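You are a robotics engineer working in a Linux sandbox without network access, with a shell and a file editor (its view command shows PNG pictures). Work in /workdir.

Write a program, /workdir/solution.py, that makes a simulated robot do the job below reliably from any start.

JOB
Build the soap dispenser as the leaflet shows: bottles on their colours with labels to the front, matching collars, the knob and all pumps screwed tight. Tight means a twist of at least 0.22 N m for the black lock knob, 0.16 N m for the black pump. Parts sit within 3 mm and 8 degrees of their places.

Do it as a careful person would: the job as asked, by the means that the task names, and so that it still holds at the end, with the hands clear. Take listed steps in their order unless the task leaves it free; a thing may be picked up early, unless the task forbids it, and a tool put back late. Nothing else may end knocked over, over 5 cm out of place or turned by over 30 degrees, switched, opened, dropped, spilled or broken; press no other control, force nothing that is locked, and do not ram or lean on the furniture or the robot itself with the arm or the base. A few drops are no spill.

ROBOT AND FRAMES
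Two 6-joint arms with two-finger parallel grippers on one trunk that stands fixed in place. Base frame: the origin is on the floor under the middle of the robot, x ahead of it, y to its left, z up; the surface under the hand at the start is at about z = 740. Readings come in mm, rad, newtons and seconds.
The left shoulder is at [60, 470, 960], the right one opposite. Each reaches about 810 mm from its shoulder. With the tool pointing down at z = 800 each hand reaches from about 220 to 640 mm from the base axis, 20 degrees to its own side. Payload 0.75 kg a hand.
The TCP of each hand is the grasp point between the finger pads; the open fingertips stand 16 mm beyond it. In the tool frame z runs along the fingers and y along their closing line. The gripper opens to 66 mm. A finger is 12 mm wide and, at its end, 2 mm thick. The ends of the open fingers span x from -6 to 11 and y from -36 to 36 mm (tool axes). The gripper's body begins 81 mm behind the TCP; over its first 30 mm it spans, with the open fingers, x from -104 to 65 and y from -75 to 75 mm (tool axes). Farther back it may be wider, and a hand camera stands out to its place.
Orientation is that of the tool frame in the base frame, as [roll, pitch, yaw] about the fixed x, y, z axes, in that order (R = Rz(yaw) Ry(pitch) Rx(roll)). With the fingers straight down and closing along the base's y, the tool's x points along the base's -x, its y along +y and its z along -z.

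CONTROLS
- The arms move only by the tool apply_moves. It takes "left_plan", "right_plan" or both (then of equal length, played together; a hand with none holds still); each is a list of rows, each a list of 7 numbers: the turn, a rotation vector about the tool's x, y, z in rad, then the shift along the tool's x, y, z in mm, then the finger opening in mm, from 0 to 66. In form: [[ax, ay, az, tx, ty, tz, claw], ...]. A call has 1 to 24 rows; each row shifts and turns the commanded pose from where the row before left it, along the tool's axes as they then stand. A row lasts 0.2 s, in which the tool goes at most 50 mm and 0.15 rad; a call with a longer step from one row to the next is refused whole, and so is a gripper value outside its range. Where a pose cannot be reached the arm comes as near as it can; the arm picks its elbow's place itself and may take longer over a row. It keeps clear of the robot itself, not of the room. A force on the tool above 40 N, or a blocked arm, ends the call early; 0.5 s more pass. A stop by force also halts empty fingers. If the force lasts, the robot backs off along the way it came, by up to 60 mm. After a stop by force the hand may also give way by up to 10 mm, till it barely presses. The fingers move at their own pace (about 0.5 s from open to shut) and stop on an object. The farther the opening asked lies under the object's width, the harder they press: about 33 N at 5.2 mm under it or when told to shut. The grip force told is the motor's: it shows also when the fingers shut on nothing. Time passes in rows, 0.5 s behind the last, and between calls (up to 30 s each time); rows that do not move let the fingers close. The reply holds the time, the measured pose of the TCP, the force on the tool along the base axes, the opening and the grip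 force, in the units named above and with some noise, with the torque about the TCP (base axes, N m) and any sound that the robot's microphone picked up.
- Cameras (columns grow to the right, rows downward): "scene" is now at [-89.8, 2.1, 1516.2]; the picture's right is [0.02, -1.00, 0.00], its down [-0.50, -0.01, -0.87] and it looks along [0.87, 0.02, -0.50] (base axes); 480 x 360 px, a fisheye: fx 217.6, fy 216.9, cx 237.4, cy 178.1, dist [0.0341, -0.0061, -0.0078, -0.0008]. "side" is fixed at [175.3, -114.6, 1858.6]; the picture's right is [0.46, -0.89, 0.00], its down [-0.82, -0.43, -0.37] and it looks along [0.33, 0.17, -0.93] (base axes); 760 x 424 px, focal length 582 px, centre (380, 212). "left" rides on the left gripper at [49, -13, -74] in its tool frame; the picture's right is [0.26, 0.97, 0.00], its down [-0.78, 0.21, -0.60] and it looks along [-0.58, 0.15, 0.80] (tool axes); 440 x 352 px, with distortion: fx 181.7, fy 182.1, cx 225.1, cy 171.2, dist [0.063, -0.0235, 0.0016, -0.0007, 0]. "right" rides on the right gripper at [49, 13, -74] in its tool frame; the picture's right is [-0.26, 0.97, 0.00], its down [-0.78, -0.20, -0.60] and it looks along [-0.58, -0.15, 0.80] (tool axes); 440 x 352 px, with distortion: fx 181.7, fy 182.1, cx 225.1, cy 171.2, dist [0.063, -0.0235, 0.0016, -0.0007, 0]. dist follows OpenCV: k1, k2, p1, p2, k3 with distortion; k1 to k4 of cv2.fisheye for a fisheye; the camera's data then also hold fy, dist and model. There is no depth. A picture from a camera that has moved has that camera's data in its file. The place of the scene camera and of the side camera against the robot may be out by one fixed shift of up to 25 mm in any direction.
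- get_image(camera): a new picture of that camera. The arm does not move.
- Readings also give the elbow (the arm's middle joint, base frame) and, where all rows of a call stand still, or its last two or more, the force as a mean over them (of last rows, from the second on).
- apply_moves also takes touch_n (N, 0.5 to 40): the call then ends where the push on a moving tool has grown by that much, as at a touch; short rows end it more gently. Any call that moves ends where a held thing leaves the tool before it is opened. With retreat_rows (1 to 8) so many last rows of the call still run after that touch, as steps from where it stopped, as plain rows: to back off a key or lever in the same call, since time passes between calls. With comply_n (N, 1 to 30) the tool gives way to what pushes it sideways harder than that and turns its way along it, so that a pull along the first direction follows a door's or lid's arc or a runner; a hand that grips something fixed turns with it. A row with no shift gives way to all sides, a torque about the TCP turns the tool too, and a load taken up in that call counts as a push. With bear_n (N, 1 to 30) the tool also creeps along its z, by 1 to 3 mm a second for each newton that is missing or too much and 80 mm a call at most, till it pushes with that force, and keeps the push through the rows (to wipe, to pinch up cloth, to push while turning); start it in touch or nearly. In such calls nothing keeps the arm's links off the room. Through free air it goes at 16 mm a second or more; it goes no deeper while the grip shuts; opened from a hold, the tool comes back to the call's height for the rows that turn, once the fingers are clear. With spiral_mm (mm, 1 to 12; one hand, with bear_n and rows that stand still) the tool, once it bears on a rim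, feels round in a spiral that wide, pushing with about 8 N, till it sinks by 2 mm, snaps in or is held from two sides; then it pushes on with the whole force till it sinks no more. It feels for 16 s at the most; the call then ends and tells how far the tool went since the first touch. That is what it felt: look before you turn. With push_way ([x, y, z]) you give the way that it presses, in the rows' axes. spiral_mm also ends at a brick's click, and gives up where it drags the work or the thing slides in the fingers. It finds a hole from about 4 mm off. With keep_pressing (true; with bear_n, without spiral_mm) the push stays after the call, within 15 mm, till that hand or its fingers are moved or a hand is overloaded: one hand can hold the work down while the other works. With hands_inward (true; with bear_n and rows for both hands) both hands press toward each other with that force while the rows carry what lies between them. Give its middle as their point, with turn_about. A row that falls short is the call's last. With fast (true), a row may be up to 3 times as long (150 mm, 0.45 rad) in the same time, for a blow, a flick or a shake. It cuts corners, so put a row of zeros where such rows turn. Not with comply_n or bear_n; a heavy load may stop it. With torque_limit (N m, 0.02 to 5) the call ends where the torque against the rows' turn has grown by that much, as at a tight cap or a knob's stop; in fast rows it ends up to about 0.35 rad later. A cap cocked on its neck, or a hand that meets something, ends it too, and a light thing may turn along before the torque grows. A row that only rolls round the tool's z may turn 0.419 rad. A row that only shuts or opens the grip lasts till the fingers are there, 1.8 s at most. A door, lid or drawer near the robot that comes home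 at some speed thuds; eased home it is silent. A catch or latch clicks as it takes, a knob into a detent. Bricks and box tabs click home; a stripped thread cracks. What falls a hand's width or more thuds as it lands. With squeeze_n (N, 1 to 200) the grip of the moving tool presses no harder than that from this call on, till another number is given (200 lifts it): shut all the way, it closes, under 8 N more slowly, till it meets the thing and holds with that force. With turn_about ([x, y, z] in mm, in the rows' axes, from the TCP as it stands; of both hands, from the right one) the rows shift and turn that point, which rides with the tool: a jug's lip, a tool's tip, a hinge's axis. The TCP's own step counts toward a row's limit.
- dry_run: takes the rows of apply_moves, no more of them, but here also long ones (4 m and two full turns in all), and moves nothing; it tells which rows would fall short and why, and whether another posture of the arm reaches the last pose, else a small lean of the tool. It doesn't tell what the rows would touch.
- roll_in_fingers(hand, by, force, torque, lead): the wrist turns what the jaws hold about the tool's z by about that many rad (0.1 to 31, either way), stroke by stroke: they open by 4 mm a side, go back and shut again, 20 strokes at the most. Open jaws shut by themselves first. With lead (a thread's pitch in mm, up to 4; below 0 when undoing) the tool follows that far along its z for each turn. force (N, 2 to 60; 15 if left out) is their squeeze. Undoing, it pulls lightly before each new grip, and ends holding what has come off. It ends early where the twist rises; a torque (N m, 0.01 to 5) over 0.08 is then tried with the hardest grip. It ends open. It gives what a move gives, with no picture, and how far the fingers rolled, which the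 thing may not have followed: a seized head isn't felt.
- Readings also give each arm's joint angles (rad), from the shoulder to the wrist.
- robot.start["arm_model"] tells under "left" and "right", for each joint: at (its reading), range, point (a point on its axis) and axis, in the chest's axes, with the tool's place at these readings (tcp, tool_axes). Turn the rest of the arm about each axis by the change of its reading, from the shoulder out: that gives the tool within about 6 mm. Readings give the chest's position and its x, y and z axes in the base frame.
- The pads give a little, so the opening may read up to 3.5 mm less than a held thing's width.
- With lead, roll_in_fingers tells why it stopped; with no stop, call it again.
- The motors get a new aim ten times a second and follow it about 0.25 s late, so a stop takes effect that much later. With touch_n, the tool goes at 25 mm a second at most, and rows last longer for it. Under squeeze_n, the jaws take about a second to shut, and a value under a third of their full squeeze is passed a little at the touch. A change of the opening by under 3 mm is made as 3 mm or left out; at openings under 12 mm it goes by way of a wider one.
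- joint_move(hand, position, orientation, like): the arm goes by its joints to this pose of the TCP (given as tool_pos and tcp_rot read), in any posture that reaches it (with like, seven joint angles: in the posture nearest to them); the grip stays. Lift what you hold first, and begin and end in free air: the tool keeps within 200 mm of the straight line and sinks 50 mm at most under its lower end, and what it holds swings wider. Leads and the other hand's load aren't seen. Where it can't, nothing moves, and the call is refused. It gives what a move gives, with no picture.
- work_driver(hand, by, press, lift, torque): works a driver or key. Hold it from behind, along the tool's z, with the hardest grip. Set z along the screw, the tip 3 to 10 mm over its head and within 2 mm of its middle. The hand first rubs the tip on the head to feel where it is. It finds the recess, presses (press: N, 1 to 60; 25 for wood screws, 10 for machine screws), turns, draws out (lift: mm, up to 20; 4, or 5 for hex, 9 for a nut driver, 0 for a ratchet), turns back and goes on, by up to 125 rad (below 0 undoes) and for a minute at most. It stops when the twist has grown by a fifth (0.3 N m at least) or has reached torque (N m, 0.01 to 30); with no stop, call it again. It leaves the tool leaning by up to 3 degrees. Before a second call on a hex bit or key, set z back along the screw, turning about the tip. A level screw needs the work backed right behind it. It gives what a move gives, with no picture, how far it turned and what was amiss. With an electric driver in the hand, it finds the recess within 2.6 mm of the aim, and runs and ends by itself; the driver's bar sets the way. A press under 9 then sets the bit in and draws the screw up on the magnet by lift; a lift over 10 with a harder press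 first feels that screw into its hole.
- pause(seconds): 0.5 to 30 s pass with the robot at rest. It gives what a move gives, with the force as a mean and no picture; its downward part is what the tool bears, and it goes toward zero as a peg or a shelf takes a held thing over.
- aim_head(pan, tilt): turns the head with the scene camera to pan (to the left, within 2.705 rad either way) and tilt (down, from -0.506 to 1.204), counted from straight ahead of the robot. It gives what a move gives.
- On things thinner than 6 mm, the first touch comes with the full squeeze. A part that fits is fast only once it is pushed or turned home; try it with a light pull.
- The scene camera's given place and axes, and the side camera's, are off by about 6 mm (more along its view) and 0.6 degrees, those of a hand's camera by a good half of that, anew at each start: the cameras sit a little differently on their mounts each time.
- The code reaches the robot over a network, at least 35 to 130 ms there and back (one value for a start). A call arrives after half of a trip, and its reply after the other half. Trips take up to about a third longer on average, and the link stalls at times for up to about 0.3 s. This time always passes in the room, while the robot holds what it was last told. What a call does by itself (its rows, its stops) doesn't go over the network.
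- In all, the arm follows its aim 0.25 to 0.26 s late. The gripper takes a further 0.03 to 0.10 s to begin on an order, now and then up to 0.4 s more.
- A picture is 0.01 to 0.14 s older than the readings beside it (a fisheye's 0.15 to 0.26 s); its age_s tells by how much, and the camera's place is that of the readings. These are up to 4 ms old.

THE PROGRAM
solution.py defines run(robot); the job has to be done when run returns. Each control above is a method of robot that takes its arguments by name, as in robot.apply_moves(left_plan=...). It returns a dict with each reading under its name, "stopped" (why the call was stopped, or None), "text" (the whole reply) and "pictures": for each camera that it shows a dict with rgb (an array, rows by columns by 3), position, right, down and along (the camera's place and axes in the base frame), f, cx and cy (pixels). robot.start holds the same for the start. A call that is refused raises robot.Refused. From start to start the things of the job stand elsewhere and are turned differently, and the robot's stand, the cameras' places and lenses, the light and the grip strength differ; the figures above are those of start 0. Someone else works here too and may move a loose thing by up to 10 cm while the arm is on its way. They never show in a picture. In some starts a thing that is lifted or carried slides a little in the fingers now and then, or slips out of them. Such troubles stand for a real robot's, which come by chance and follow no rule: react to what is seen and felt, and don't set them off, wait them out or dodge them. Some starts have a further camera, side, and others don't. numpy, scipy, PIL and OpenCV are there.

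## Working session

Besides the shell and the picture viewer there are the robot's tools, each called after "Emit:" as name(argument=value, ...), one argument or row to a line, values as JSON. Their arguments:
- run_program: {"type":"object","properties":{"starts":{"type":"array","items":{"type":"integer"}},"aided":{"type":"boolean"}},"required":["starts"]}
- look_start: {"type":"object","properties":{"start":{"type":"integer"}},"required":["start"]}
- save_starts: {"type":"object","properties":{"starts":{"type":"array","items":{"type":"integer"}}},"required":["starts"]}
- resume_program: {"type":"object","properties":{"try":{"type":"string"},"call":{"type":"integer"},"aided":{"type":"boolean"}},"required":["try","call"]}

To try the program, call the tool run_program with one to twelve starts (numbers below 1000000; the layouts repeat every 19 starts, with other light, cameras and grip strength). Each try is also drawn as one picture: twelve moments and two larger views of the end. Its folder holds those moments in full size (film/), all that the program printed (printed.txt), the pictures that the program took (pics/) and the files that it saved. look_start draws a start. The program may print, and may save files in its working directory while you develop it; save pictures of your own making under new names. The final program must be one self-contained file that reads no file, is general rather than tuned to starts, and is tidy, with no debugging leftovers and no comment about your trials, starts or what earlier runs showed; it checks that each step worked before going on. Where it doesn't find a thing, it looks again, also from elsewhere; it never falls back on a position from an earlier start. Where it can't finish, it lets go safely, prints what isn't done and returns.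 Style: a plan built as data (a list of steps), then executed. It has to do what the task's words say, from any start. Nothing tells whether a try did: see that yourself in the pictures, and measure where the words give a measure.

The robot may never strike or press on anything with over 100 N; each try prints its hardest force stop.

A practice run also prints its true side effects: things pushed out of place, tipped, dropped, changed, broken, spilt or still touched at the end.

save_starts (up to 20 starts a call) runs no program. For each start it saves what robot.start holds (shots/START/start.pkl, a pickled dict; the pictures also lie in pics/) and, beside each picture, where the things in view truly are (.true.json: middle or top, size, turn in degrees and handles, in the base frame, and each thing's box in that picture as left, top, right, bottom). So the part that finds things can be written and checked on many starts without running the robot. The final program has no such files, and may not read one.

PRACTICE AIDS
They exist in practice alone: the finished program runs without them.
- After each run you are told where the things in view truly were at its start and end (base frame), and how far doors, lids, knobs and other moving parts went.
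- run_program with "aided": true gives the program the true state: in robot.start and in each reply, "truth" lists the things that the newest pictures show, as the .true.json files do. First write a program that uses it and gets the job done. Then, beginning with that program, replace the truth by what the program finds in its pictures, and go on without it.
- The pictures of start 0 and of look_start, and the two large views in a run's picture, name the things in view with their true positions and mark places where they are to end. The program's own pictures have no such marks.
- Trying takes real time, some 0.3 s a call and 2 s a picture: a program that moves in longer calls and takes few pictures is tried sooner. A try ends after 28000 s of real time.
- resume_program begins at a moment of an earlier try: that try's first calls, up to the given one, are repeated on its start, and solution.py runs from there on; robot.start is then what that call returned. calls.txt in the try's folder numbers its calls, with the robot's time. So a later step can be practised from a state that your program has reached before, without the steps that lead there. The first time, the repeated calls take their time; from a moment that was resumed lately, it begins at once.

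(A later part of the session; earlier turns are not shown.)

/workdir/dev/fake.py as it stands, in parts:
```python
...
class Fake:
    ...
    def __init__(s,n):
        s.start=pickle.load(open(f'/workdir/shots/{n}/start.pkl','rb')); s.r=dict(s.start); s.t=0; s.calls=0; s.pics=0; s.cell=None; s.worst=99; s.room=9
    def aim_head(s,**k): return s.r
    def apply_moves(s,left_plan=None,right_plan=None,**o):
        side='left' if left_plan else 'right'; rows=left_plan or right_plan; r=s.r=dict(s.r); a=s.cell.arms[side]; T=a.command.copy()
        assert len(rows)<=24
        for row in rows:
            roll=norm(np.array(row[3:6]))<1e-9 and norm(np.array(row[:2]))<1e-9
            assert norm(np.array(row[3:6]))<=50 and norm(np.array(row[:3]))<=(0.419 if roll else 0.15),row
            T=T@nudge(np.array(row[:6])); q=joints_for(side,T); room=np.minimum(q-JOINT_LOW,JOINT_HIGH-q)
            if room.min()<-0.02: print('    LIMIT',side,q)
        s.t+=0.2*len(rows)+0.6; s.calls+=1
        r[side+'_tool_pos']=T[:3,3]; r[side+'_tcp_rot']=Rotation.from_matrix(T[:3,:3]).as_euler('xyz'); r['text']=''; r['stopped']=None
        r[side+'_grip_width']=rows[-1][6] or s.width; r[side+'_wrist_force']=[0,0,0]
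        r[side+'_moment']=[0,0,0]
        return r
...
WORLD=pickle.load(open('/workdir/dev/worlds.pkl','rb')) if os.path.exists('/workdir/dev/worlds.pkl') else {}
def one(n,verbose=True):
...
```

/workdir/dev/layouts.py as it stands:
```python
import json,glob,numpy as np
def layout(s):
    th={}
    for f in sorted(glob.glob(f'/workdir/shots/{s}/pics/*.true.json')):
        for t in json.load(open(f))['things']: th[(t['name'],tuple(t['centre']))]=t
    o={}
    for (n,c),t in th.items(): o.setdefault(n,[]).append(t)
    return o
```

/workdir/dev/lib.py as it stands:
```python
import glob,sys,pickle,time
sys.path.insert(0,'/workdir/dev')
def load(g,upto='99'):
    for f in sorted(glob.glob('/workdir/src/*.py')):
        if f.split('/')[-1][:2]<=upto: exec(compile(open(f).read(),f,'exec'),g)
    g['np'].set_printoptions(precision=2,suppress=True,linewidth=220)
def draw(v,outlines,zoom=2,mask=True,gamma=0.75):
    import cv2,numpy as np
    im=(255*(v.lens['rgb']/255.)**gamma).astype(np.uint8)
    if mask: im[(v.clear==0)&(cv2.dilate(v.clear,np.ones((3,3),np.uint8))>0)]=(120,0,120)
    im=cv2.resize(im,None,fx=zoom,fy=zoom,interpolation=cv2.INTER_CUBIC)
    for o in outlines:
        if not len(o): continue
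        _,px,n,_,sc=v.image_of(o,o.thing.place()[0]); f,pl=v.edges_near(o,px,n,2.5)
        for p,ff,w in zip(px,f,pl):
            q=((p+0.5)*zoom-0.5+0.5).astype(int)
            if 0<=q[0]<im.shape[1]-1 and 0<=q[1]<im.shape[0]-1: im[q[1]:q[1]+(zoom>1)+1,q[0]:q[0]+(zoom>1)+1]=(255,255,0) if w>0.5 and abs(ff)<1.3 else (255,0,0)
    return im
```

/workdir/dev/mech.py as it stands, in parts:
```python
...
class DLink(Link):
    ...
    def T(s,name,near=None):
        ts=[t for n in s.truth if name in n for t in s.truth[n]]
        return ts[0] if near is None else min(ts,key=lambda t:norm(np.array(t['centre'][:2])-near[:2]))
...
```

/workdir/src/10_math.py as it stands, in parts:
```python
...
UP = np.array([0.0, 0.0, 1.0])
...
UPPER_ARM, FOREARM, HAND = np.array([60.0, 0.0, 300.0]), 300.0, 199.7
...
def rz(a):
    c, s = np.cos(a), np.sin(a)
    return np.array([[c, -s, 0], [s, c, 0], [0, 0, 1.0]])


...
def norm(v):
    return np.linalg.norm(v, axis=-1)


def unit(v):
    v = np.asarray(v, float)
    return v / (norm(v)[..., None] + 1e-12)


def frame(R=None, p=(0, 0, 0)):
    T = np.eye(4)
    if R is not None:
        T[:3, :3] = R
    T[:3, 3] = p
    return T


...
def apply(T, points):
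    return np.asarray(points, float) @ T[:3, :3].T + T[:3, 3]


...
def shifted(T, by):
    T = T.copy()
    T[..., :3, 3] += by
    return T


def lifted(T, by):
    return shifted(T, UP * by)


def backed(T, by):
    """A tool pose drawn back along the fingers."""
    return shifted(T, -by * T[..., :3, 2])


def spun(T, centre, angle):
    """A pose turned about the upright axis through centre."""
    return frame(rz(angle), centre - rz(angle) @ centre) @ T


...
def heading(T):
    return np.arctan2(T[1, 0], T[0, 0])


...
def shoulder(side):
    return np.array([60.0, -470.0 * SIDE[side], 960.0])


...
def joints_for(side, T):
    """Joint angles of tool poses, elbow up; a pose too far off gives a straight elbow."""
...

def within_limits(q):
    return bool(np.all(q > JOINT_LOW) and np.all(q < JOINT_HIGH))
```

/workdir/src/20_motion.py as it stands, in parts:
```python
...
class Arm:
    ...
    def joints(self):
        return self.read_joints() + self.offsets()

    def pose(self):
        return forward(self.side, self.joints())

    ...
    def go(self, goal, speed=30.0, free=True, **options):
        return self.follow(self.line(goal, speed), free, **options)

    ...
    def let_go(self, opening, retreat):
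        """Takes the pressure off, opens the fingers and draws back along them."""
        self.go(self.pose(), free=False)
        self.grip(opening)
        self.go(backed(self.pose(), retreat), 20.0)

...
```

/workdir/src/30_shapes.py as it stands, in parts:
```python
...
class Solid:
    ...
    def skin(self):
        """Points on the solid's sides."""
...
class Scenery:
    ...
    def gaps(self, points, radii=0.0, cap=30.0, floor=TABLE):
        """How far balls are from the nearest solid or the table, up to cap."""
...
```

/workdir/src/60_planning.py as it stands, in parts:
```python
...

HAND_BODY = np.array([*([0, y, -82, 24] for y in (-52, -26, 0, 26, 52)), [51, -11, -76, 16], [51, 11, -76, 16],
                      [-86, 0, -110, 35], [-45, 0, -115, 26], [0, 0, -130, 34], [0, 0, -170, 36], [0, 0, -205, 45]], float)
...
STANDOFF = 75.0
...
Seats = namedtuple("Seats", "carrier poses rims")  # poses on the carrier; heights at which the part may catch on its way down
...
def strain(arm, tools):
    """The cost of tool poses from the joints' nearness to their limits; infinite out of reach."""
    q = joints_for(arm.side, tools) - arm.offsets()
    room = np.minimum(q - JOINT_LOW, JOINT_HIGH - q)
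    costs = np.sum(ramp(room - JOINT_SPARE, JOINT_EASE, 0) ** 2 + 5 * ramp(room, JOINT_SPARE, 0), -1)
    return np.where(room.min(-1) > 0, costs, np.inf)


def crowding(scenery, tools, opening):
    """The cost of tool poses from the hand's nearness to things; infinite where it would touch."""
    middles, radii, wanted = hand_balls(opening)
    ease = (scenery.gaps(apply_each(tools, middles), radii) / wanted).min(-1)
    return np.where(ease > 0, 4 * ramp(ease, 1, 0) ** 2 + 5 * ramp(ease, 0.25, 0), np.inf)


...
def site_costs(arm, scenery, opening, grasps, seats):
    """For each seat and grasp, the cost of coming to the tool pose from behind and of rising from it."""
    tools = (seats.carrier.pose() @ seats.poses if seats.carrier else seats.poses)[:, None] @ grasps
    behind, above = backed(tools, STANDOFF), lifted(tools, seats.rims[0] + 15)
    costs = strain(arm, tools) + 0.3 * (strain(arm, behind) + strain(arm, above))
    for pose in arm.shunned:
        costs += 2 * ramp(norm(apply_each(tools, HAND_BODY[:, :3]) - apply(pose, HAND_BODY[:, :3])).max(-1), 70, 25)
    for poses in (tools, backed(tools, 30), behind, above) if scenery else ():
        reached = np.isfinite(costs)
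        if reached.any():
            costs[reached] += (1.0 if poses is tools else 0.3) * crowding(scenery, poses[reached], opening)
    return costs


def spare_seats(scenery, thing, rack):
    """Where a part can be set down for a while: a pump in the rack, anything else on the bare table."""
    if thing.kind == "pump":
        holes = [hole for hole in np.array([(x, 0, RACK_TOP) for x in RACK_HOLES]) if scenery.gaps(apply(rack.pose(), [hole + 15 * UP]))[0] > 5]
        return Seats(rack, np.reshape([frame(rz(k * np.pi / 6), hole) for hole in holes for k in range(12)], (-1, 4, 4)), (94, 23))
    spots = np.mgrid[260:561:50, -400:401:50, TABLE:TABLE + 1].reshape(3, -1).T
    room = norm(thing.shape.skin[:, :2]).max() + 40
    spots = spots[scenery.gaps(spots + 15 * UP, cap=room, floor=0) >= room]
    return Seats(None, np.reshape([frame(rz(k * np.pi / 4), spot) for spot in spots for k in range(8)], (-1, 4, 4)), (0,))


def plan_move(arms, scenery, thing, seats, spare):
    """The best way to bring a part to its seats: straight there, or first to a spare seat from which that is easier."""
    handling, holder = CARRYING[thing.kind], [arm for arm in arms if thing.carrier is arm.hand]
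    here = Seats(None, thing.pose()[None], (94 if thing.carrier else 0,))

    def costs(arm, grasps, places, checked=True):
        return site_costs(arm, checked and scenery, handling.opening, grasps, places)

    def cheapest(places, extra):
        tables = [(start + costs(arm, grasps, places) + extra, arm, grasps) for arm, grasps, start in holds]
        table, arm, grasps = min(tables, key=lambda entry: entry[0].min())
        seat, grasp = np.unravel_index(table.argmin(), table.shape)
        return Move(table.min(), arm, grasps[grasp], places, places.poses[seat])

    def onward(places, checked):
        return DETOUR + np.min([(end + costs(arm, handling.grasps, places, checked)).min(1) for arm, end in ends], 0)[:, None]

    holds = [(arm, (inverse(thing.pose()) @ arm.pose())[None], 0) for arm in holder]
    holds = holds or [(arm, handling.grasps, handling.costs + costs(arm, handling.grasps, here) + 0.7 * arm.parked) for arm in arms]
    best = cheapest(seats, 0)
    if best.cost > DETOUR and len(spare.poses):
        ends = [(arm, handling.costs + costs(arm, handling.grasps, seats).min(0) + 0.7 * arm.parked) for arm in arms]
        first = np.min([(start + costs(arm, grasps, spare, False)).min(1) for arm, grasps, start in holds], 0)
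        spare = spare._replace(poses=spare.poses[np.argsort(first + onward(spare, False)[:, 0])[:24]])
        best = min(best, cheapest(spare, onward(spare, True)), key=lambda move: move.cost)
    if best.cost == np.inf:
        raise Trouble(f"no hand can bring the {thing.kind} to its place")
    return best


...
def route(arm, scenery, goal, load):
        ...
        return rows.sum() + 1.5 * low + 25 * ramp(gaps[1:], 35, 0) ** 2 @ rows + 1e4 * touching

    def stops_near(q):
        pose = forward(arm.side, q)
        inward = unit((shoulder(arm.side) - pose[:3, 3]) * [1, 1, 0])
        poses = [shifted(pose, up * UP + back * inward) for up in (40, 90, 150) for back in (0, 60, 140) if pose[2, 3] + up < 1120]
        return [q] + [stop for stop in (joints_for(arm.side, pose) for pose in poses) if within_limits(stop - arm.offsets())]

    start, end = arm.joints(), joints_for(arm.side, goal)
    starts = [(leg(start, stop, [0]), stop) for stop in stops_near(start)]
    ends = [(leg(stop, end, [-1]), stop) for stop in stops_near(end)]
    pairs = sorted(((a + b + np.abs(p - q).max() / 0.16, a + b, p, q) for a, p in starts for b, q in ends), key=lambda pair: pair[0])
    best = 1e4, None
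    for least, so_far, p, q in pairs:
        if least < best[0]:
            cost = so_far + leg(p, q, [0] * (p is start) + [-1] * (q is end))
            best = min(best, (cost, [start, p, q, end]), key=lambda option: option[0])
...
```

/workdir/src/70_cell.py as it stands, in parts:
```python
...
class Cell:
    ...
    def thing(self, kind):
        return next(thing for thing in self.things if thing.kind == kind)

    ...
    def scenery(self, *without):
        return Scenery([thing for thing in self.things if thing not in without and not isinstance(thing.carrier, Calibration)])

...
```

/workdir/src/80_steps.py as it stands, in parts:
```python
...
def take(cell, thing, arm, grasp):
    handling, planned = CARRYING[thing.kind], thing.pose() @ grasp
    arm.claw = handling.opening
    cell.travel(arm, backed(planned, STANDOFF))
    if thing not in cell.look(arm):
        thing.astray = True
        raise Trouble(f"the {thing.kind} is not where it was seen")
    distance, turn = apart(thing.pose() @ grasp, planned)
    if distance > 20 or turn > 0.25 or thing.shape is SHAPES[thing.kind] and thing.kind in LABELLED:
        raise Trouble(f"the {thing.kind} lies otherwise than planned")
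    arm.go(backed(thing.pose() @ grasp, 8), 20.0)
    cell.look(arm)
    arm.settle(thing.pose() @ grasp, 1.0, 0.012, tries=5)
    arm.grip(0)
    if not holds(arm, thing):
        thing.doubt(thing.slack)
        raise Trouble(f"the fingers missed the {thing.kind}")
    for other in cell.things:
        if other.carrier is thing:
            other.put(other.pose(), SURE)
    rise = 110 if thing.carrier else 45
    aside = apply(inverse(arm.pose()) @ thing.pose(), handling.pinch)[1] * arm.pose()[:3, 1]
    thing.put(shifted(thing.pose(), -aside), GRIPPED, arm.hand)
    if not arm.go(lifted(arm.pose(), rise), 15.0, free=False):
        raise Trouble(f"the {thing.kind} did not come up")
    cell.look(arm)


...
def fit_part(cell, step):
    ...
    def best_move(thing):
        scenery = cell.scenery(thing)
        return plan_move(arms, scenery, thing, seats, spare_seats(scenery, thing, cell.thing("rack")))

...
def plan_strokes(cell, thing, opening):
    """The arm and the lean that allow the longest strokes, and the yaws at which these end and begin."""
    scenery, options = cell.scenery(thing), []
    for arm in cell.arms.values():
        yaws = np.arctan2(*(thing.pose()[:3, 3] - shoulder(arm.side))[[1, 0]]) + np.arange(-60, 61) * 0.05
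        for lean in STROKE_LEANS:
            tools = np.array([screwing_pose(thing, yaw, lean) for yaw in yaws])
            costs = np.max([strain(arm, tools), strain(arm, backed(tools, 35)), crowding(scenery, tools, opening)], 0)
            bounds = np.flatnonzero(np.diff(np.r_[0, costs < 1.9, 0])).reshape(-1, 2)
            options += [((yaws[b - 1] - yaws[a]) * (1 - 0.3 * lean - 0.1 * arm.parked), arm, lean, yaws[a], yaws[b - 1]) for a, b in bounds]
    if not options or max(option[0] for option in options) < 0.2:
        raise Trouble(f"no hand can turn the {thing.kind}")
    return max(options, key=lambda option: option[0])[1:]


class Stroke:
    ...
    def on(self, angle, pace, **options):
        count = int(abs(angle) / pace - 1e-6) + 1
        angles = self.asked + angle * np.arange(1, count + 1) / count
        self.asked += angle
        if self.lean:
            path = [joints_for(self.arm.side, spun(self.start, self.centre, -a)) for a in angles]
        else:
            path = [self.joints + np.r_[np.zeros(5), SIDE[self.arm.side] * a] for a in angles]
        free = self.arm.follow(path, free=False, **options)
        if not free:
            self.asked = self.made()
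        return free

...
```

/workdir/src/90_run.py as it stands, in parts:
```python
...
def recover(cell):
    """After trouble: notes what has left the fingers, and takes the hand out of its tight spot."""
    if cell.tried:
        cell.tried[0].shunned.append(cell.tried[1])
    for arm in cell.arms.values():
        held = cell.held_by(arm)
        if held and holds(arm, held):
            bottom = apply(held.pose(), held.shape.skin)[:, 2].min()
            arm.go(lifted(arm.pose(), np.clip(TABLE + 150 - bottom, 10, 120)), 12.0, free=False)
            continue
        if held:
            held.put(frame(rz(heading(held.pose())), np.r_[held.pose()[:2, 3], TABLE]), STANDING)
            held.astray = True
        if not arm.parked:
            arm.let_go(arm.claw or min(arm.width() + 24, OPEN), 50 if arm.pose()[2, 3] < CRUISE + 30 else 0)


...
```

```bash
cd /workdir && python3 - <<'E'
p='src/10_math.py'; s=open(p).read()
s=s.replace('''def within_limits(q):''','''def within_reach(side, T):
    """Tool poses, drawn toward the shoulder as far as is needed to keep the elbow bent."""
    w = T[..., :3, 3] - HAND * T[..., :3, 2] - shoulder(side)
    return shifted(T, -unit(w) * np.maximum(norm(w) - 598, 0)[..., None])


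def within_limits(q):''')
open(p,'w').write(s)
p='src/60_planning.py'; s=open(p).read()
s=s.replace("[51, -11, -76, 16], [51, 11, -76, 16]","[50, -11, -84, 16], [50, 11, -84, 16]")
s=s.replace('''    behind, above = backed(tools, STANDOFF), lifted(tools, seats.rims[0] + 15)
    costs = strain(arm, tools) + 0.3 * (strain(arm, behind) + strain(arm, above))
''','''    behind, above = within_reach(arm.side, backed(tools, STANDOFF)), lifted(tools, seats.rims[0] + 6)
    costs = strain(arm, tools) + 0.3 * strain(arm, behind) + 0.6 * strain(arm, above)
''')
s=s.replace("start, end = arm.joints(), joints_for(arm.side, goal)","start, end = arm.joints(), joints_for(arm.side, within_reach(arm.side, goal))")
open(p,'w').write(s)
p='src/20_motion.py'; s=open(p).read()
s=s.replace("self.go(backed(self.pose(), retreat), 20.0)","self.go(within_reach(self.side, backed(self.pose(), retreat)), 20.0)")
open(p,'w').write(s)
p='src/80_steps.py'; s=open(p).read()
s=s.replace("arm.go(lifted(arm.pose(), rise), 15.0, free=False)","arm.go(within_reach(arm.side, lifted(arm.pose(), rise)), 15.0, free=False)")
s=s.replace("costs = np.max([strain(arm, tools), strain(arm, backed(tools, 35)), crowding(scenery, tools, opening)], 0)","costs = np.maximum(strain(arm, tools), crowding(scenery, tools, opening))")
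open(p,'w').write(s)
p='src/90_run.py'; s=open(p).read()
s=s.replace("arm.go(lifted(arm.pose(), np.clip(TABLE + 150 - bottom, 10, 120)), 12.0, free=False)","arm.go(within_reach(arm.side, lifted(arm.pose(), np.clip(TABLE + 150 - bottom, 10, 120))), 12.0, free=False)")
open(p,'w').write(s)
E
cd dev; (timeout 550 python3 fake.py "range(0,19,2)" > /tmp/a.txt 2>&1 &) ; timeout 550 python3 fake.py "range(1,19,2)" > /tmp/b.txt 2>&1; sleep 15; cat /tmp/a.txt /tmp/b.txt | uniq -c | cut -c1-420
```

```text
      8 While trying to lay the lock plate over the necks: no hand can bring the plate to its place.
      1 Giving up: it was not possible to lay the lock plate over the necks. Not done: lay the lock plate over the necks; set the lock knob on the post; screw the lock knob tight; put the orange collar on its bottle; put the green collar on its bottle; put the blue collar on its bottle; set a pump into the blue bottle; screw the pump of the blue bottle tight; set a pump into the green bottle; screw the pump of the gr
      1 0 orbo:L4.1/0.0* orbo:L1.6/0.8 grbo:L3.1/0.0* grbo:L0.6/0.6 blbo:L0.4/0.4 | t 174 calls 95 pics 38 plan 1.2s
      1 The dispenser is built.
      1 2 blbo:R1.6/0.6 grbo:R0.2/0.2 orbo:L1.6/0.6 pl:R3.0/0.2 kn:R1.2/0.4 [R lean 0.0 span 5.6] blco:R0.2/0.0 grco:L3.7/0.2* grco:R1.2/0.0 orco:R0.4/0.2 pu:R0.1/0.0 [R lean 0.0 span 5.6] pu:R0.0/0.0 [R lean 0.0 span 5.6] pu:R0.0/0.0 [R lean 0.0 span 5.6] | t 634 calls 351 pics 106 plan 4.0s
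      1 The dispenser is built.
      1 4 blbo:L3.2/0.0* blbo:L0.7/0.6 grbo:L0.2/0.2 orbo:L0.1/0.0 pl:R7.9/0.0 kn:R0.4/0.4 [R lean 0.3 span 2.6] blco:L1.6/0.5 grco:L0.4/0.2 orco:L0.6/-0.3 pu:R1.2/0.5 [L lean 0.0 span 5.6] pu:R1.0/0.3 [R lean 0.0 span 5.6] pu:R0.0/0.0 [R lean 0.0 span 5.6] | t 789 calls 440 pics 114 plan 0.8s
     24     LIMIT right [ 0.93  1.23  0.27 -0.6   1.63  1.4 ]
      9     LIMIT right [ 0.93  1.23  0.27 -0.6   1.62  1.4 ]
     15     LIMIT right [ 0.93  1.24  0.27 -0.6   1.62  1.4 ]
      1     LIMIT left [ 0.92  1.08  0.27 -0.29  1.76  1.18]
      1     LIMIT left [ 0.92  1.08  0.27 -0.3   1.79  1.3 ]
      1     LIMIT left [ 0.92  1.08  0.27 -0.29  1.76  1.19]
      1     LIMIT left [ 0.92  1.08  0.27 -0.3   1.79  1.3 ]
      1     LIMIT left [ 0.92  1.05  0.27 -0.29  1.73  1.2 ]
      1     LIMIT left [ 0.92  1.09  0.27 -0.3   1.79  1.3 ]
      1     LIMIT right [ 0.69  1.08  0.27  0.3   1.78 -1.23]
      1     LIMIT right [ 0.69  1.08  0.27  0.31  1.81 -1.34]
      1     LIMIT right [ 0.69  1.08  0.27  0.3   1.78 -1.23]
      1     LIMIT right [ 0.69  1.08  0.27  0.31  1.81 -1.34]
      1     LIMIT right [ 0.69  1.08  0.27  0.3   1.78 -1.23]
      1     LIMIT right [ 0.69  1.08  0.27  0.31  1.81 -1.35]
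      1     LIMIT right [ 0.69  1.08  0.27  0.3   1.77 -1.23]
      1     LIMIT right [ 0.69  1.09  0.27  0.31  1.8  -1.35]
      1 The dispenser is built.
      1 6 blbo:L2.7/0.8 grbo:L0.7/0.6 orbo:L3.0/0.2* orbo:L0.3/0.2 pl:R1.9/0.4 kn:R0.5/0.4 [R lean 0.6 span 2.3] blco:R1.6/0.5 grco:L1.5/0.5 orco:L0.5/-0.3 pu:R1.6/0.7 [L lean 0.3 span 2.5] pu:R1.2/0.5 [R lean 0.3 span 2.6] pu:R1.0/1.0 [R lean 0.0 span 5.6] | t 952 calls 550 pics 124 plan 0.9s
      1 While trying to stand the green bottle on its colour: there is no clear way for the arm.
      1     LIMIT right [ 0.64  1.08  0.27  0.3   1.79 -1.28]
      1     LIMIT right [ 0.64  1.08  0.27  0.31  1.82 -1.39]
      1     LIMIT right [ 0.64  1.08  0.27  0.3   1.79 -1.28]
      1     LIMIT right [ 0.64  1.08  0.27  0.31  1.82 -1.39]
      1     LIMIT right [ 0.64  1.08  0.27  0.3   1.79 -1.28]
      1     LIMIT right [ 0.64  1.08  0.27  0.31  1.82 -1.39]
      1     LIMIT right [ 0.64  1.06  0.27  0.3   1.77 -1.29]
      1     LIMIT right [ 0.64  1.08  0.27  0.31  1.82 -1.39]
      1 The dispenser is built.
      1 1 orbo:L3.8/0.0* orbo:R1.3/0.6 grbo:R3.0/0.6 grbo:R0.0/0.0 blbo:L3.8/0.0* blbo:L0.9/0.6 pl:R0.9/0.2 kn:R0.4/0.2 [R lean 0.0 span 5.6] orco:R1.3/0.5 grco:L4.0/0.0* grco:R1.8/-0.3 blco:R0.5/0.2 pu:R0.5/0.3 [R lean 0.3 span 2.7] pu:R0.1/0.0 [R lean 0.0 span 5.6] pu:R5.7/1.1 [R lean 0.0 span 5.6] | t 759 calls 420 pics 127 plan 3.8s
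      8 While trying to stand the blue bottle on its colour: no hand can bring the blue bottle to its place.
      1 Giving up: it was not possible to stand the blue bottle on its colour. Not done: stand the blue bottle on its colour; stand the green bottle on its colour; stand the orange bottle on its colour; lay the lock plate over the necks; set the lock knob on the post; screw the lock knob tight; put the blue collar on its bottle; put the green collar on its bottle; put the orange collar on its bottle; set a pump into 
      1 Traceback (most recent call last):
      1   File "/workdir/dev/fake.py", line 63, in <module>
      1     for n in eval(sys.argv[1]): one(n)
      1                                 ~~~^^^
      1   File "/workdir/dev/fake.py", line 60, in one
      1     print(n,' '.join(log),f'| t {rb.t:.0f} calls {rb.calls} pics {rb.pics} plan {rb.plan:.1f}s',flush=True)
      1                                                                                  ^^^^^^^
      1 AttributeError: 'Fake' object has no attribute 'plan'
```

```bash
cd /workdir && python3 - <<'E'
p='src/60_planning.py'; s=open(p).read()
a=s.index('def spare_seats'); b=s.index('def plan_move')
s=s[:a]+'''def spare_seats(scenery, thing, rack, rest):
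    """Where a part can be set down for a while: a pump in the rack, the plate on its rest, anything else on the bare table."""
    if thing.kind == "pump":
        holes = [hole for hole in np.array([(x, 0, RACK_TOP) for x in RACK_HOLES]) if scenery.gaps(apply(rack.pose(), [hole + 15 * UP]))[0] > 5]
        return Seats(rack, np.reshape([frame(rz(k * np.pi / 6), hole) for hole in holes for k in range(12)], (-1, 4, 4)), (94, 23))
    if thing.kind == "plate":
        poses = [rest.pose() @ frame(rz(yaw + skew)) @ frame(p=(0, y, REST_TOP)) for yaw in (0, np.pi) for skew in (-0.2, 0, 0.2) for y in (-20, 0, 14)]
    else:
        spots, room = np.mgrid[260:561:50, -400:401:50, TABLE:TABLE + 1].reshape(3, -1).T, norm(thing.shape.skin[:, :2]).max() + 40
        poses = [frame(rz(k * np.pi / 4), spot) for spot in spots[scenery.gaps(spots + 15 * UP, cap=room, floor=0) >= room] for k in range(8)]
    return Seats(None, np.reshape(poses, (-1, 4, 4)), (0,))


'''+s[b:]
open(p,'w').write(s)
for p in('src/80_steps.py','src/90_run.py'):
    s=open(p).read()
    s=s.replace('cell.thing("rack"))','cell.thing("rack"), cell.thing("rest"))')
    s=s.replace("path = [joints_for(self.arm.side, spun(self.start, self.centre, -a)) for a in angles]","path = [joints_for(self.arm.side, within_reach(self.arm.side, spun(self.start, self.centre, -a))) for a in angles]")
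    open(p,'w').write(s)
p='dev/fake.py'; s=open(p).read()
s=s.replace("if room.min()<-0.02: print('    LIMIT',side,q)","if room.min()<-0.02 and not told:\n                told=True; import traceback; print('    LIMIT',side,q,[f.name for f in traceback.extract_stack()[4:-3]])")
s=s.replace("        assert len(rows)<=24\n","        assert len(rows)<=24; told=False\n").replace("s.worst=99;","s.plan=0;")
open(p,'w').write(s)
E
cd dev; python3 - <<'E'
from fake import *
for n,W in WORLD.items():
    print(n,' '.join(f"{k[:2]}{k.split()[-1][:2] if ' ' in k else ''}({T[0,3]:.0f},{T[1,3]:.0f},{np.degrees(heading(T)):.0f})" for k,T,r in sorted(W,key=lambda e:e[0].split()[-1]) if k not in('pump','leaflet','rack','rest')))
E
cat > /workdir/dev/allfake.sh <<'E'
cd /workdir/dev; timeout 550 python3 fake.py "${1:-list(range(19))}[::2]" > /tmp/a.txt 2>&1 & timeout 550 python3 fake.py "${1:-list(range(19))}[1::2]" > /tmp/b.txt 2>&1; wait; cat /tmp/a.txt /tmp/b.txt | grep -v "is built" | uniq -c | sed 's/Not done.*//; s/^ *1 //' | cut -c1-420
E
bash allfake.sh
```

```text
0 orbo(556,390,-86) grbo(493,213,-87) blbo(641,324,127) orco(388,288,-49) grco(317,329,-71) blco(317,204,24) kn(404,-207,-93) pl(337,1,-94) st(512,19,83)
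1 orbo(494,279,-72) grbo(474,45,-118) blbo(452,187,-90) orco(262,116,-96) grco(327,193,-77) blco(267,45,134) kn(341,-369,110) pl(255,-157,-93) st(455,-144,82)
2 orbo(370,242,-69) grbo(376,20,-70) blbo(460,55,-63) orco(215,14,-139) grco(235,174,-109) blco(287,16,-56) kn(326,-472,-111) pl(221,-214,-86) st(407,-165,-96)
3 orbo(454,327,-95) grbo(528,91,-128) blbo(449,224,-79) orco(321,194,-116) grco(334,288,-136) blco(411,138,-83) kn(368,-330,-161) pl(268,-52,-71) st(475,-101,-106)
4 orbo(326,457,-117) grbo(448,218,-73) blbo(528,333,129) orco(233,296,-79) grco(377,307,-64) blco(274,221,-116) kn(300,-201,-97) pl(191,-9,-87) st(407,-18,-85)
5 orbo(435,316,-90) grbo(496,149,-96) blbo(541,297,-161) orco(280,238,-89) grco(340,311,-59) blco(340,137,-96) kn(297,-276,171) pl(258,-58,-80) st(443,-40,-99)
6 orbo(592,250,91) grbo(503,159,-91) blbo(485,287,63) orco(311,271,-78) grco(385,387,-90) blco(351,109,-113) kn(282,-268,3) pl(261,-97,-105) st(481,-41,-98)
7 orbo(475,355,-65) grbo(441,162,106) blbo(636,163,-47) orco(428,268,-105) grco(289,332,-82) blco(348,220,-93) kn(318,-236,170) pl(304,2,-100) st(481,-57,-95)
8 orbo(518,373,-111) grbo(448,175,-134) blbo(460,270,-113) orco(235,245,-95) grco(340,280,-81) blco(356,132,-90) kn(342,-299,-76) pl(225,-93,-92) st(389,-99,-87)
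9 orbo(374,398,-102) grbo(523,189,-80) blbo(427,280,103) orco(218,134,-74) grco(319,256,-11) blco(292,168,-104) kn(321,-242,-94) pl(207,-93,-95) st(409,-41,102)
10 orbo(573,369,-55) grbo(568,155,-125) blbo(572,272,-5) orco(472,208,-72) grco(352,355,-80) blco(388,187,-18) kn(282,-233,-121) pl(259,-60,-85) st(435,-26,-87)
11 orbo(421,267,-71) grbo(500,73,-72) blbo(439,174,-85) orco(343,166,-112) grco(291,245,-122) blco(313,79,-138) kn(312,-342,-79) pl(258,-177,-77) st(479,-132,-84)
12 orbo(582,419,-86) grbo(569,165,-122) blbo(520,316,-41) orco(319,244,-105) grco(285,340,-86) blco(429,220,78) kn(304,-136,-16) pl(303,51,-88) st(490,-27,-91)
13 orbo(577,282,-111) grbo(526,152,-102) blbo(415,304,-74) orco(255,201,54) grco(418,386,-12) blco(393,167,155) kn(349,-299,-119) pl(292,-21,-87) st(501,-40,-102)
14 orbo(461,448,-89) grbo(541,214,-94) blbo(597,318,-55) orco(505,289,-68) grco(310,282,-128) blco(414,228,-41) kn(365,-245,-63) pl(287,-9,-95) st(512,-39,-86)
15 orbo(545,308,-100) grbo(491,110,-86) blbo(419,211,-80) orco(262,185,-66) grco(392,338,-112) blco(342,110,-68) kn(375,-225,173) pl(240,-119,-81) st(473,-81,88)
16 orbo(544,340,-49) grbo(442,111,-118) blbo(557,240,-81) orco(327,215,-106) grco(318,298,-124) blco(279,120,-89) kn(293,-241,-116) pl(272,-59,-95) st(473,-94,-104)
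17 orbo(662,314,70) grbo(609,211,-110) blbo(505,201,-85) orco(404,303,-84) grco(312,268,-119) blco(399,188,-43) kn(411,-156,-173) pl(347,18,-84) st(538,-5,-96)
18 orbo(554,443,-113) grbo(496,233,-87) blbo(620,340,-65) orco(299,193,156) grco(472,340,-127) blco(399,222,-121) kn(346,-210,103) pl(308,1,-90) st(519,-20,70)grep: (standard input): binary file matches
```

```bash
cd /workdir/dev; pkill -f fake.py; sleep 1; sed -i 's/grep -v/grep -a -v/' allfake.sh; bash allfake.sh
```

```text
      8 While trying to set a pump into the orange bottle: no hand can bring the pump to its place.
Giving up: it was not possible to set a pump into the orange bottle. 
0 orbo:L4.1/0.0* orbo:L1.6/0.8 grbo:L3.1/0.0* grbo:L0.6/0.6 blbo:L0.4/0.4 pl:L4.2/0.0* pl:L0.5/0.4 kn:R1.3/0.5 [L lean 0.45 span 2.5] orco:L5.7/0.5* orco:R1.8/-0.3 grco:L1.8/0.5 blco:L0.6/0.4 pu:R5.3/-1.1 [L lean 0.45 span 2.5] pu:R2.6/-0.9 [L lean 0.75 span 2.0] | t 972 calls 572 pics 131 plan 3.9s
2 blbo:R1.6/0.6 grbo:R0.2/0.2 orbo:L1.6/0.6 pl:R3.0/0.2 kn:R1.2/0.4 [R lean 0.0 span 5.6] blco:R0.2/0.0 grco:L3.7/0.2* grco:R1.2/0.0 orco:R0.4/0.2 pu:R0.1/0.0 [R lean 0.0 span 5.6] pu:R0.0/0.0 [R lean 0.0 span 5.6] pu:R0.0/0.0 [R lean 0.0 span 5.6] | t 634 calls 351 pics 106 plan 3.8s
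4 blbo:L3.2/0.0* blbo:L0.7/0.6 grbo:L0.2/0.2 orbo:L0.1/0.0 pl:R7.9/0.0 kn:R0.4/0.4 [R lean 0.3 span 2.6] blco:L1.6/0.5 grco:L0.4/0.2 orco:L0.6/-0.3 pu:R1.2/0.5 [L lean 0.0 span 5.6] pu:R1.0/0.3 [R lean 0.0 span 5.6] pu:R0.0/0.0 [R lean 0.0 span 5.6] | t 789 calls 440 pics 114 plan 0.7s
6 blbo:L2.7/0.8 grbo:L0.7/0.6 orbo:L3.0/0.2* orbo:L0.3/0.2 pl:R1.9/0.4 kn:R0.5/0.4 [R lean 0.6 span 2.3] blco:R1.6/0.5 grco:L1.5/0.5 orco:L0.5/-0.3 pu:R1.6/0.7 [L lean 0.3 span 2.5] pu:R1.2/0.5 [R lean 0.3 span 2.6] pu:R1.0/1.0 [R lean 0.0 span 5.6] | t 943 calls 549 pics 124 plan 0.9s
      8 While trying to set a pump into the blue bottle: no hand can bring the pump to its place.
Giving up: it was not possible to set a pump into the blue bottle. 
8 blbo:L2.5/0.8 grbo:L0.6/0.6 orbo:L0.2/0.2 pl:R3.0/0.0 kn:R0.7/0.0 [R lean 0.0 span 5.6] blco:R3.3/0.5 grco:L1.5/0.5 orco:L0.5/-0.3 pu:R0.9/0.3 [R lean 0.0 span 5.6] pu:R0.0/0.0 [R lean 0.0 span 5.6] | t 539 calls 311 pics 88 plan 2.9s
10 blbo:L1.1/0.6 grbo:L0.4/0.4 orbo:L0.0/0.0 pl:R1.3/0.4 kn:R0.5/0.4 [R lean 0.45 span 2.5] blco:L2.3/0.5 grco:L0.7/0.4 orco:L0.1/0.0 pu:R1.3/0.5 [L lean 0.0 span 5.6] pu:R1.0/0.3 [R lean 0.0 span 5.6] pu:R0.0/0.0 [R lean 0.0 span 5.6] | t 763 calls 428 pics 108 plan 0.3s
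12 blbo:L2.4/0.8 grbo:L0.7/0.6 orbo:L0.2/0.2 pl:R2.3/0.5 kn:R0.6/0.5 [R lean 0.6 span 2.0] blco:L4.3/0.4* blco:R1.6/0.0 grco:L2.2/0.4 orco:L0.4/0.2 pu:R1.8/0.7 [L lean 0.3 span 2.8] pu:R1.2/0.5 [R lean 0.45 span 2.4] pu:R1.3/-0.9 [R lean 0.0 span 5.6] | t 973 calls 575 pics 126 plan 3.1s
14 blbo:L8.2/0.0* blbo:L5.6/0.8 grbo:L0.8/0.6 orbo:L0.4/0.4 pl:R1.6/0.5 kn:R0.6/0.5 [R lean 0.6 span 1.8] blco:L4.6/0.0* blco:R2.6/0.5 grco:L1.8/0.5 orco:L0.6/0.4 pu:R1.6/0.7 [L lean 0.6 span 2.6] pu:R1.2/0.5 [R lean 0.45 span 2.3] pu:R1.2/1.0 [R lean 0.0 span 5.6] | t 1018 calls 614 pics 135 plan 3.8s
16 blbo:L16.3/0.0* blbo:L13.8/0.8 grbo:L1.3/0.8 orbo:L0.6/0.4 pl:R0.9/0.2 kn:R0.3/0.2 [R lean 0.0 span 5.4] blco:R1.3/0.4 grco:L2.8/0.5 orco:L0.6/0.4 pu:R1.2/0.5 [R lean 0.75 span 2.4] pu:R0.2/0.3 [R lean 0.0 span 5.6] pu:R0.0/0.0 [R lean 0.0 span 5.6] | t 684 calls 404 pics 112 plan 3.5s
18 orbo:L5.0/0.0* orbo:L2.5/0.8 grbo:L3.6/0.0* grbo:L1.1/0.8 blbo:L3.3/0.2* blbo:L0.6/0.6 pl:L6.5/0.2* pl:L3.7/0.4 kn:R1.1/0.4 [R lean 0.6 span 2.3] orco:L4.6/0.2* orco:R2.4/0.4 grco:L2.5/0.5 blco:L0.7/0.5 pu:R3.3/0.9 [L lean 0.75 span 2.0] pu:R1.5/0.7 [R lean 0.75 span 2.0] pu:R3.5/0.9 [R lean 0.0 span 5.4] | t 1083 calls 641 pics 152 plan 3.1s
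While trying to stand the green bottle on its colour: there is no clear way for the arm.
1 orbo:L3.8/0.0* orbo:R1.3/0.6 grbo:R3.0/0.6 grbo:R0.0/0.0 blbo:L3.8/0.0* blbo:L0.9/0.6 pl:R0.9/0.2 kn:R0.4/0.2 [R lean 0.0 span 5.6] orco:R1.3/0.5 grco:L4.0/0.0* grco:R1.8/-0.3 blco:R0.5/0.2 pu:R0.5/0.3 [R lean 0.3 span 2.7] pu:R0.1/0.0 [R lean 0.0 span 5.6] pu:R5.7/1.1 [R lean 0.0 span 5.6] | t 760 calls 420 pics 127 plan 3.1s
      8 While trying to stand the blue bottle on its colour: no hand can bring the blue bottle to its place.
Giving up: it was not possible to stand the blue bottle on its colour. 
3  | t 64 calls 36 pics 8 plan 0.0s
5 blbo:L1.2/0.8 grbo:L0.4/0.4 orbo:L0.2/0.2 pl:R1.4/0.4 kn:R0.5/0.4 [R lean 0.3 span 2.6] blco:R2.1/0.5 grco:L1.4/0.4 orco:L0.5/0.2 pu:R1.4/0.5 [L lean 0.0 span 5.6] pu:R1.0/0.3 [R lean 0.0 span 5.6] pu:R2.3/1.1 [R lean 0.0 span 5.6] | t 755 calls 424 pics 108 plan 0.3s
7 blbo:L3.0/0.8 grbo:L3.1/0.0* grbo:L0.6/0.6 orbo:L0.4/0.4 pl:R1.3/0.4 kn:R0.4/0.4 [R lean 0.6 span 2.5] blco:L5.4/0.5* blco:R1.3/0.0 grco:L2.3/0.5 orco:L0.6/0.4 pu:R1.5/0.7 [L lean 0.45 span 2.5] pu:R1.1/0.3 [R lean 0.15 span 2.9] pu:R0.1/0.0 [R lean 0.0 span 5.6] | t 941 calls 543 pics 128 plan 3.4s
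      8 While trying to set a pump into the orange bottle: no hand can bring the pump to its place.
Giving up: it was not possible to set a pump into the orange bottle. 
9 orbo:L1.5/0.8 grbo:L2.6/0.6 blbo:L0.1/0.0 pl:R0.9/0.2 kn:R0.2/0.2 [R lean 0.0 span 5.6] orco:L4.0/0.2* orco:R1.8/0.0 grco:L1.5/0.5 blco:L0.3/0.0 pu:R1.3/0.5 [L lean 0.0 span 5.6] pu:R1.0/0.3 [R lean 0.0 span 5.6] | t 584 calls 328 pics 94 plan 4.8s
      8 While trying to stand the blue bottle on its colour: no hand can bring the blue bottle to its place.
Giving up: it was not possible to stand the blue bottle on its colour. 
11  | t 65 calls 36 pics 8 plan 0.0s
13 blbo:L4.4/0.0* blbo:L1.9/0.8 grbo:L0.7/0.6 orbo:L0.4/0.4 pl:R2.3/0.5 kn:R0.6/0.4 [R lean 0.6 span 2.1] blco:L4.1/0.0* blco:R2.2/0.4 grco:L1.5/0.5 orco:L0.6/0.4 pu:R1.7/0.9 [L lean 0.45 span 2.3] pu:R1.2/0.5 [R lean 0.45 span 2.4] pu:R0.2/0.3 [R lean 0.0 span 5.6] | t 982 calls 593 pics 133 plan 3.2s
      8 While trying to stand the orange bottle on its colour: no hand can bring the orange bottle to its place.
Giving up: it was not possible to stand the orange bottle on its colour. 
15  | t 64 calls 36 pics 8 plan 0.0s
      8 While trying to lay the lock plate over the necks: no hand can bring the plate to its place.
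Giving up: it was not possible to lay the lock plate over the necks. 
17 blbo:L3.3/0.8 grbo:L0.7/0.6 orbo:L3.3/0.4* orbo:L0.4/0.4 | t 149 calls 83 pics 32 plan 1.4s
```

```bash
cd /workdir/dev && cat > /tmp/d.py <<'E'
import sys; sys.path.insert(0,'/workdir/dev')
import fake
from fake import *
def pm(arms,scenery,thing,seats,spare):
    try: return P(arms,scenery,thing,seats,spare)
    except Trouble:
        h=CARRYING[thing.kind]; print(thing.kind,thing.pose()[:3,3],(seats.carrier.pose()@seats.poses[0])[:3,3],len(spare.poses), np.unique(spare.poses[:,:2,3],axis=0).round().astype(int).tolist())
        for a in arms:
            for nm,S in (('here',Seats(None,thing.pose()[None],(0,))),('seat',seats)):
                A,B=site_costs(a,None,h.opening,h.grasps,S).min(0),site_costs(a,scenery,h.opening,h.grasps,S).min(0)
                print(a.side,nm,np.isfinite(A).sum(),A.min().round(2),np.isfinite(B).sum(),B.min().round(2), 'leans',np.unique(np.round(np.arccos(-h.grasps[np.isfinite(B),2,2])*np.sign(-h.grasps[np.isfinite(B),2,0]),2)))
        raise SystemExit
P=fake.PM; fake.PM=pm
for n in eval(sys.argv[1]):
    print('==',n)
    try: one(n)
    except SystemExit: pass
E
python3 /tmp/d.py "[3,11,15,17,0,8,9]" | cut -c1-700
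```

```text
== 3
blue bottle [449.  224.  739.5] [ 436.19 -178.3   750.  ] 104 [[260, -400], [260, -350], [260, -300], [260, -250], [260, 350], [260, 400], [310, -400], [310, -250], [310, 400], [360, 400], [560, 300], [560, 350], [560, 400]]
left here 122 0.0 122 0.0 leans [-0.3  0.   0.2  0.4  0.6  0.8]
left seat 0 inf 0 inf leans []
right here 0 inf 0 inf leans []
right seat 120 0.0 120 0.0 leans [-0.3  0.   0.2  0.4  0.6  0.8]
== 11
blue bottle [439.  174.  739.5] [ 471.97 -218.21  750.  ] 112 [[260, 350], [260, 400], [310, 350], [310, 400], [360, 400], [410, 400], [460, 400], [510, 350], [510, 400], [560, 200], [560, 250], [560, 300], [560, 350], [560, 400]]
left here 123 0.0 123 0.0 leans [-0.3  0.   0.2  0.4  0.6  0.8]
left seat 0 inf 0 inf leans []
right here 0 inf 0 inf leans []
right seat 121 0.0 121 0.0 leans [-0.3  0.   0.2  0.4  0.6  0.8]
== 15
orange bottle [545.  308.  739.5] [ 486.02 -166.51  750.  ] 120 [[260, -400], [260, -350], [260, 300], [260, 350], [260, 400], [310, -400], [310, -350], [310, 400], [510, 300], [510, 350], [510, 400], [560, 250], [560, 300], [560, 350], [560, 400]]
left here 120 0.0 120 0.0 leans [-0.3  0.   0.2  0.4  0.6  0.8]
left seat 0 inf 0 inf leans []
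right here 0 inf 0 inf leans []
right seat 116 0.0 116 0.0 leans [-0.3  0.   0.2  0.4  0.6  0.8]
== 17
plate [346.62  17.75 754.  ] [522.09  -3.33 850.  ] 18 [[326, 20], [326, 16], [327, 12], [332, 19], [332, 17], [333, 14], [346, 18], [359, 22], [360, 19], [360, 17], [365, 24], [366, 20], [366, 16]]
left here 7 0.07 6 0.08 leans [-0.3   0.    0.2   0.4   0.55]
left seat 0 inf 0 inf leans []
right here 5 0.28 5 0.29 leans [-0.3   0.    0.2   0.4   0.55]
right seat 0 inf 0 inf leans []
== 0
pump [ 535.02 -427.43  756.4 ] [517.52 -67.32 869.  ] 36 [[-74, 0], [0, 0], [74, 0]]
left here 0 inf 0 inf leans []
left seat 100 0.33 100 0.43 leans [-1.1  -0.9   0.7   0.85  1.    1.15]
right here 59 0.0 0 inf leans []
right seat 138 0.0 138 0.0 leans [-1.1  -0.9  -0.3   0.5   0.7   0.85  1.    1.15]
== 8
pump [ 442.33 -254.79  756.4 ] [ 377.47 -184.72  869.  ] 36 [[-74, 0], [0, 0], [74, 0]]
left here 0 inf 0 inf leans []
left seat 92 0.96 0 inf leans []
right here 64 0.0 0 inf leans []
right seat 166 0.0 166 0.0 leans [-1.1  -0.9  -0.3   0.    0.25  0.5   0.7   0.85  1.    1.15]
== 9
pump [ 490.85 -499.58  756.4 ] [ 442.32 -120.82  869.  ] 36 [[-74, 0], [0, 0], [74, 0]]
left here 0 inf 0 inf leans []
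left seat 108 0.4 8 10.0 leans [0.7]
right here 39 0.0 0 inf leans []
right seat 166 0.0 166 0.0 leans [-1.1  -0.9  -0.3   0.    0.25  0.5   0.7   0.85  1.    1.15]
```

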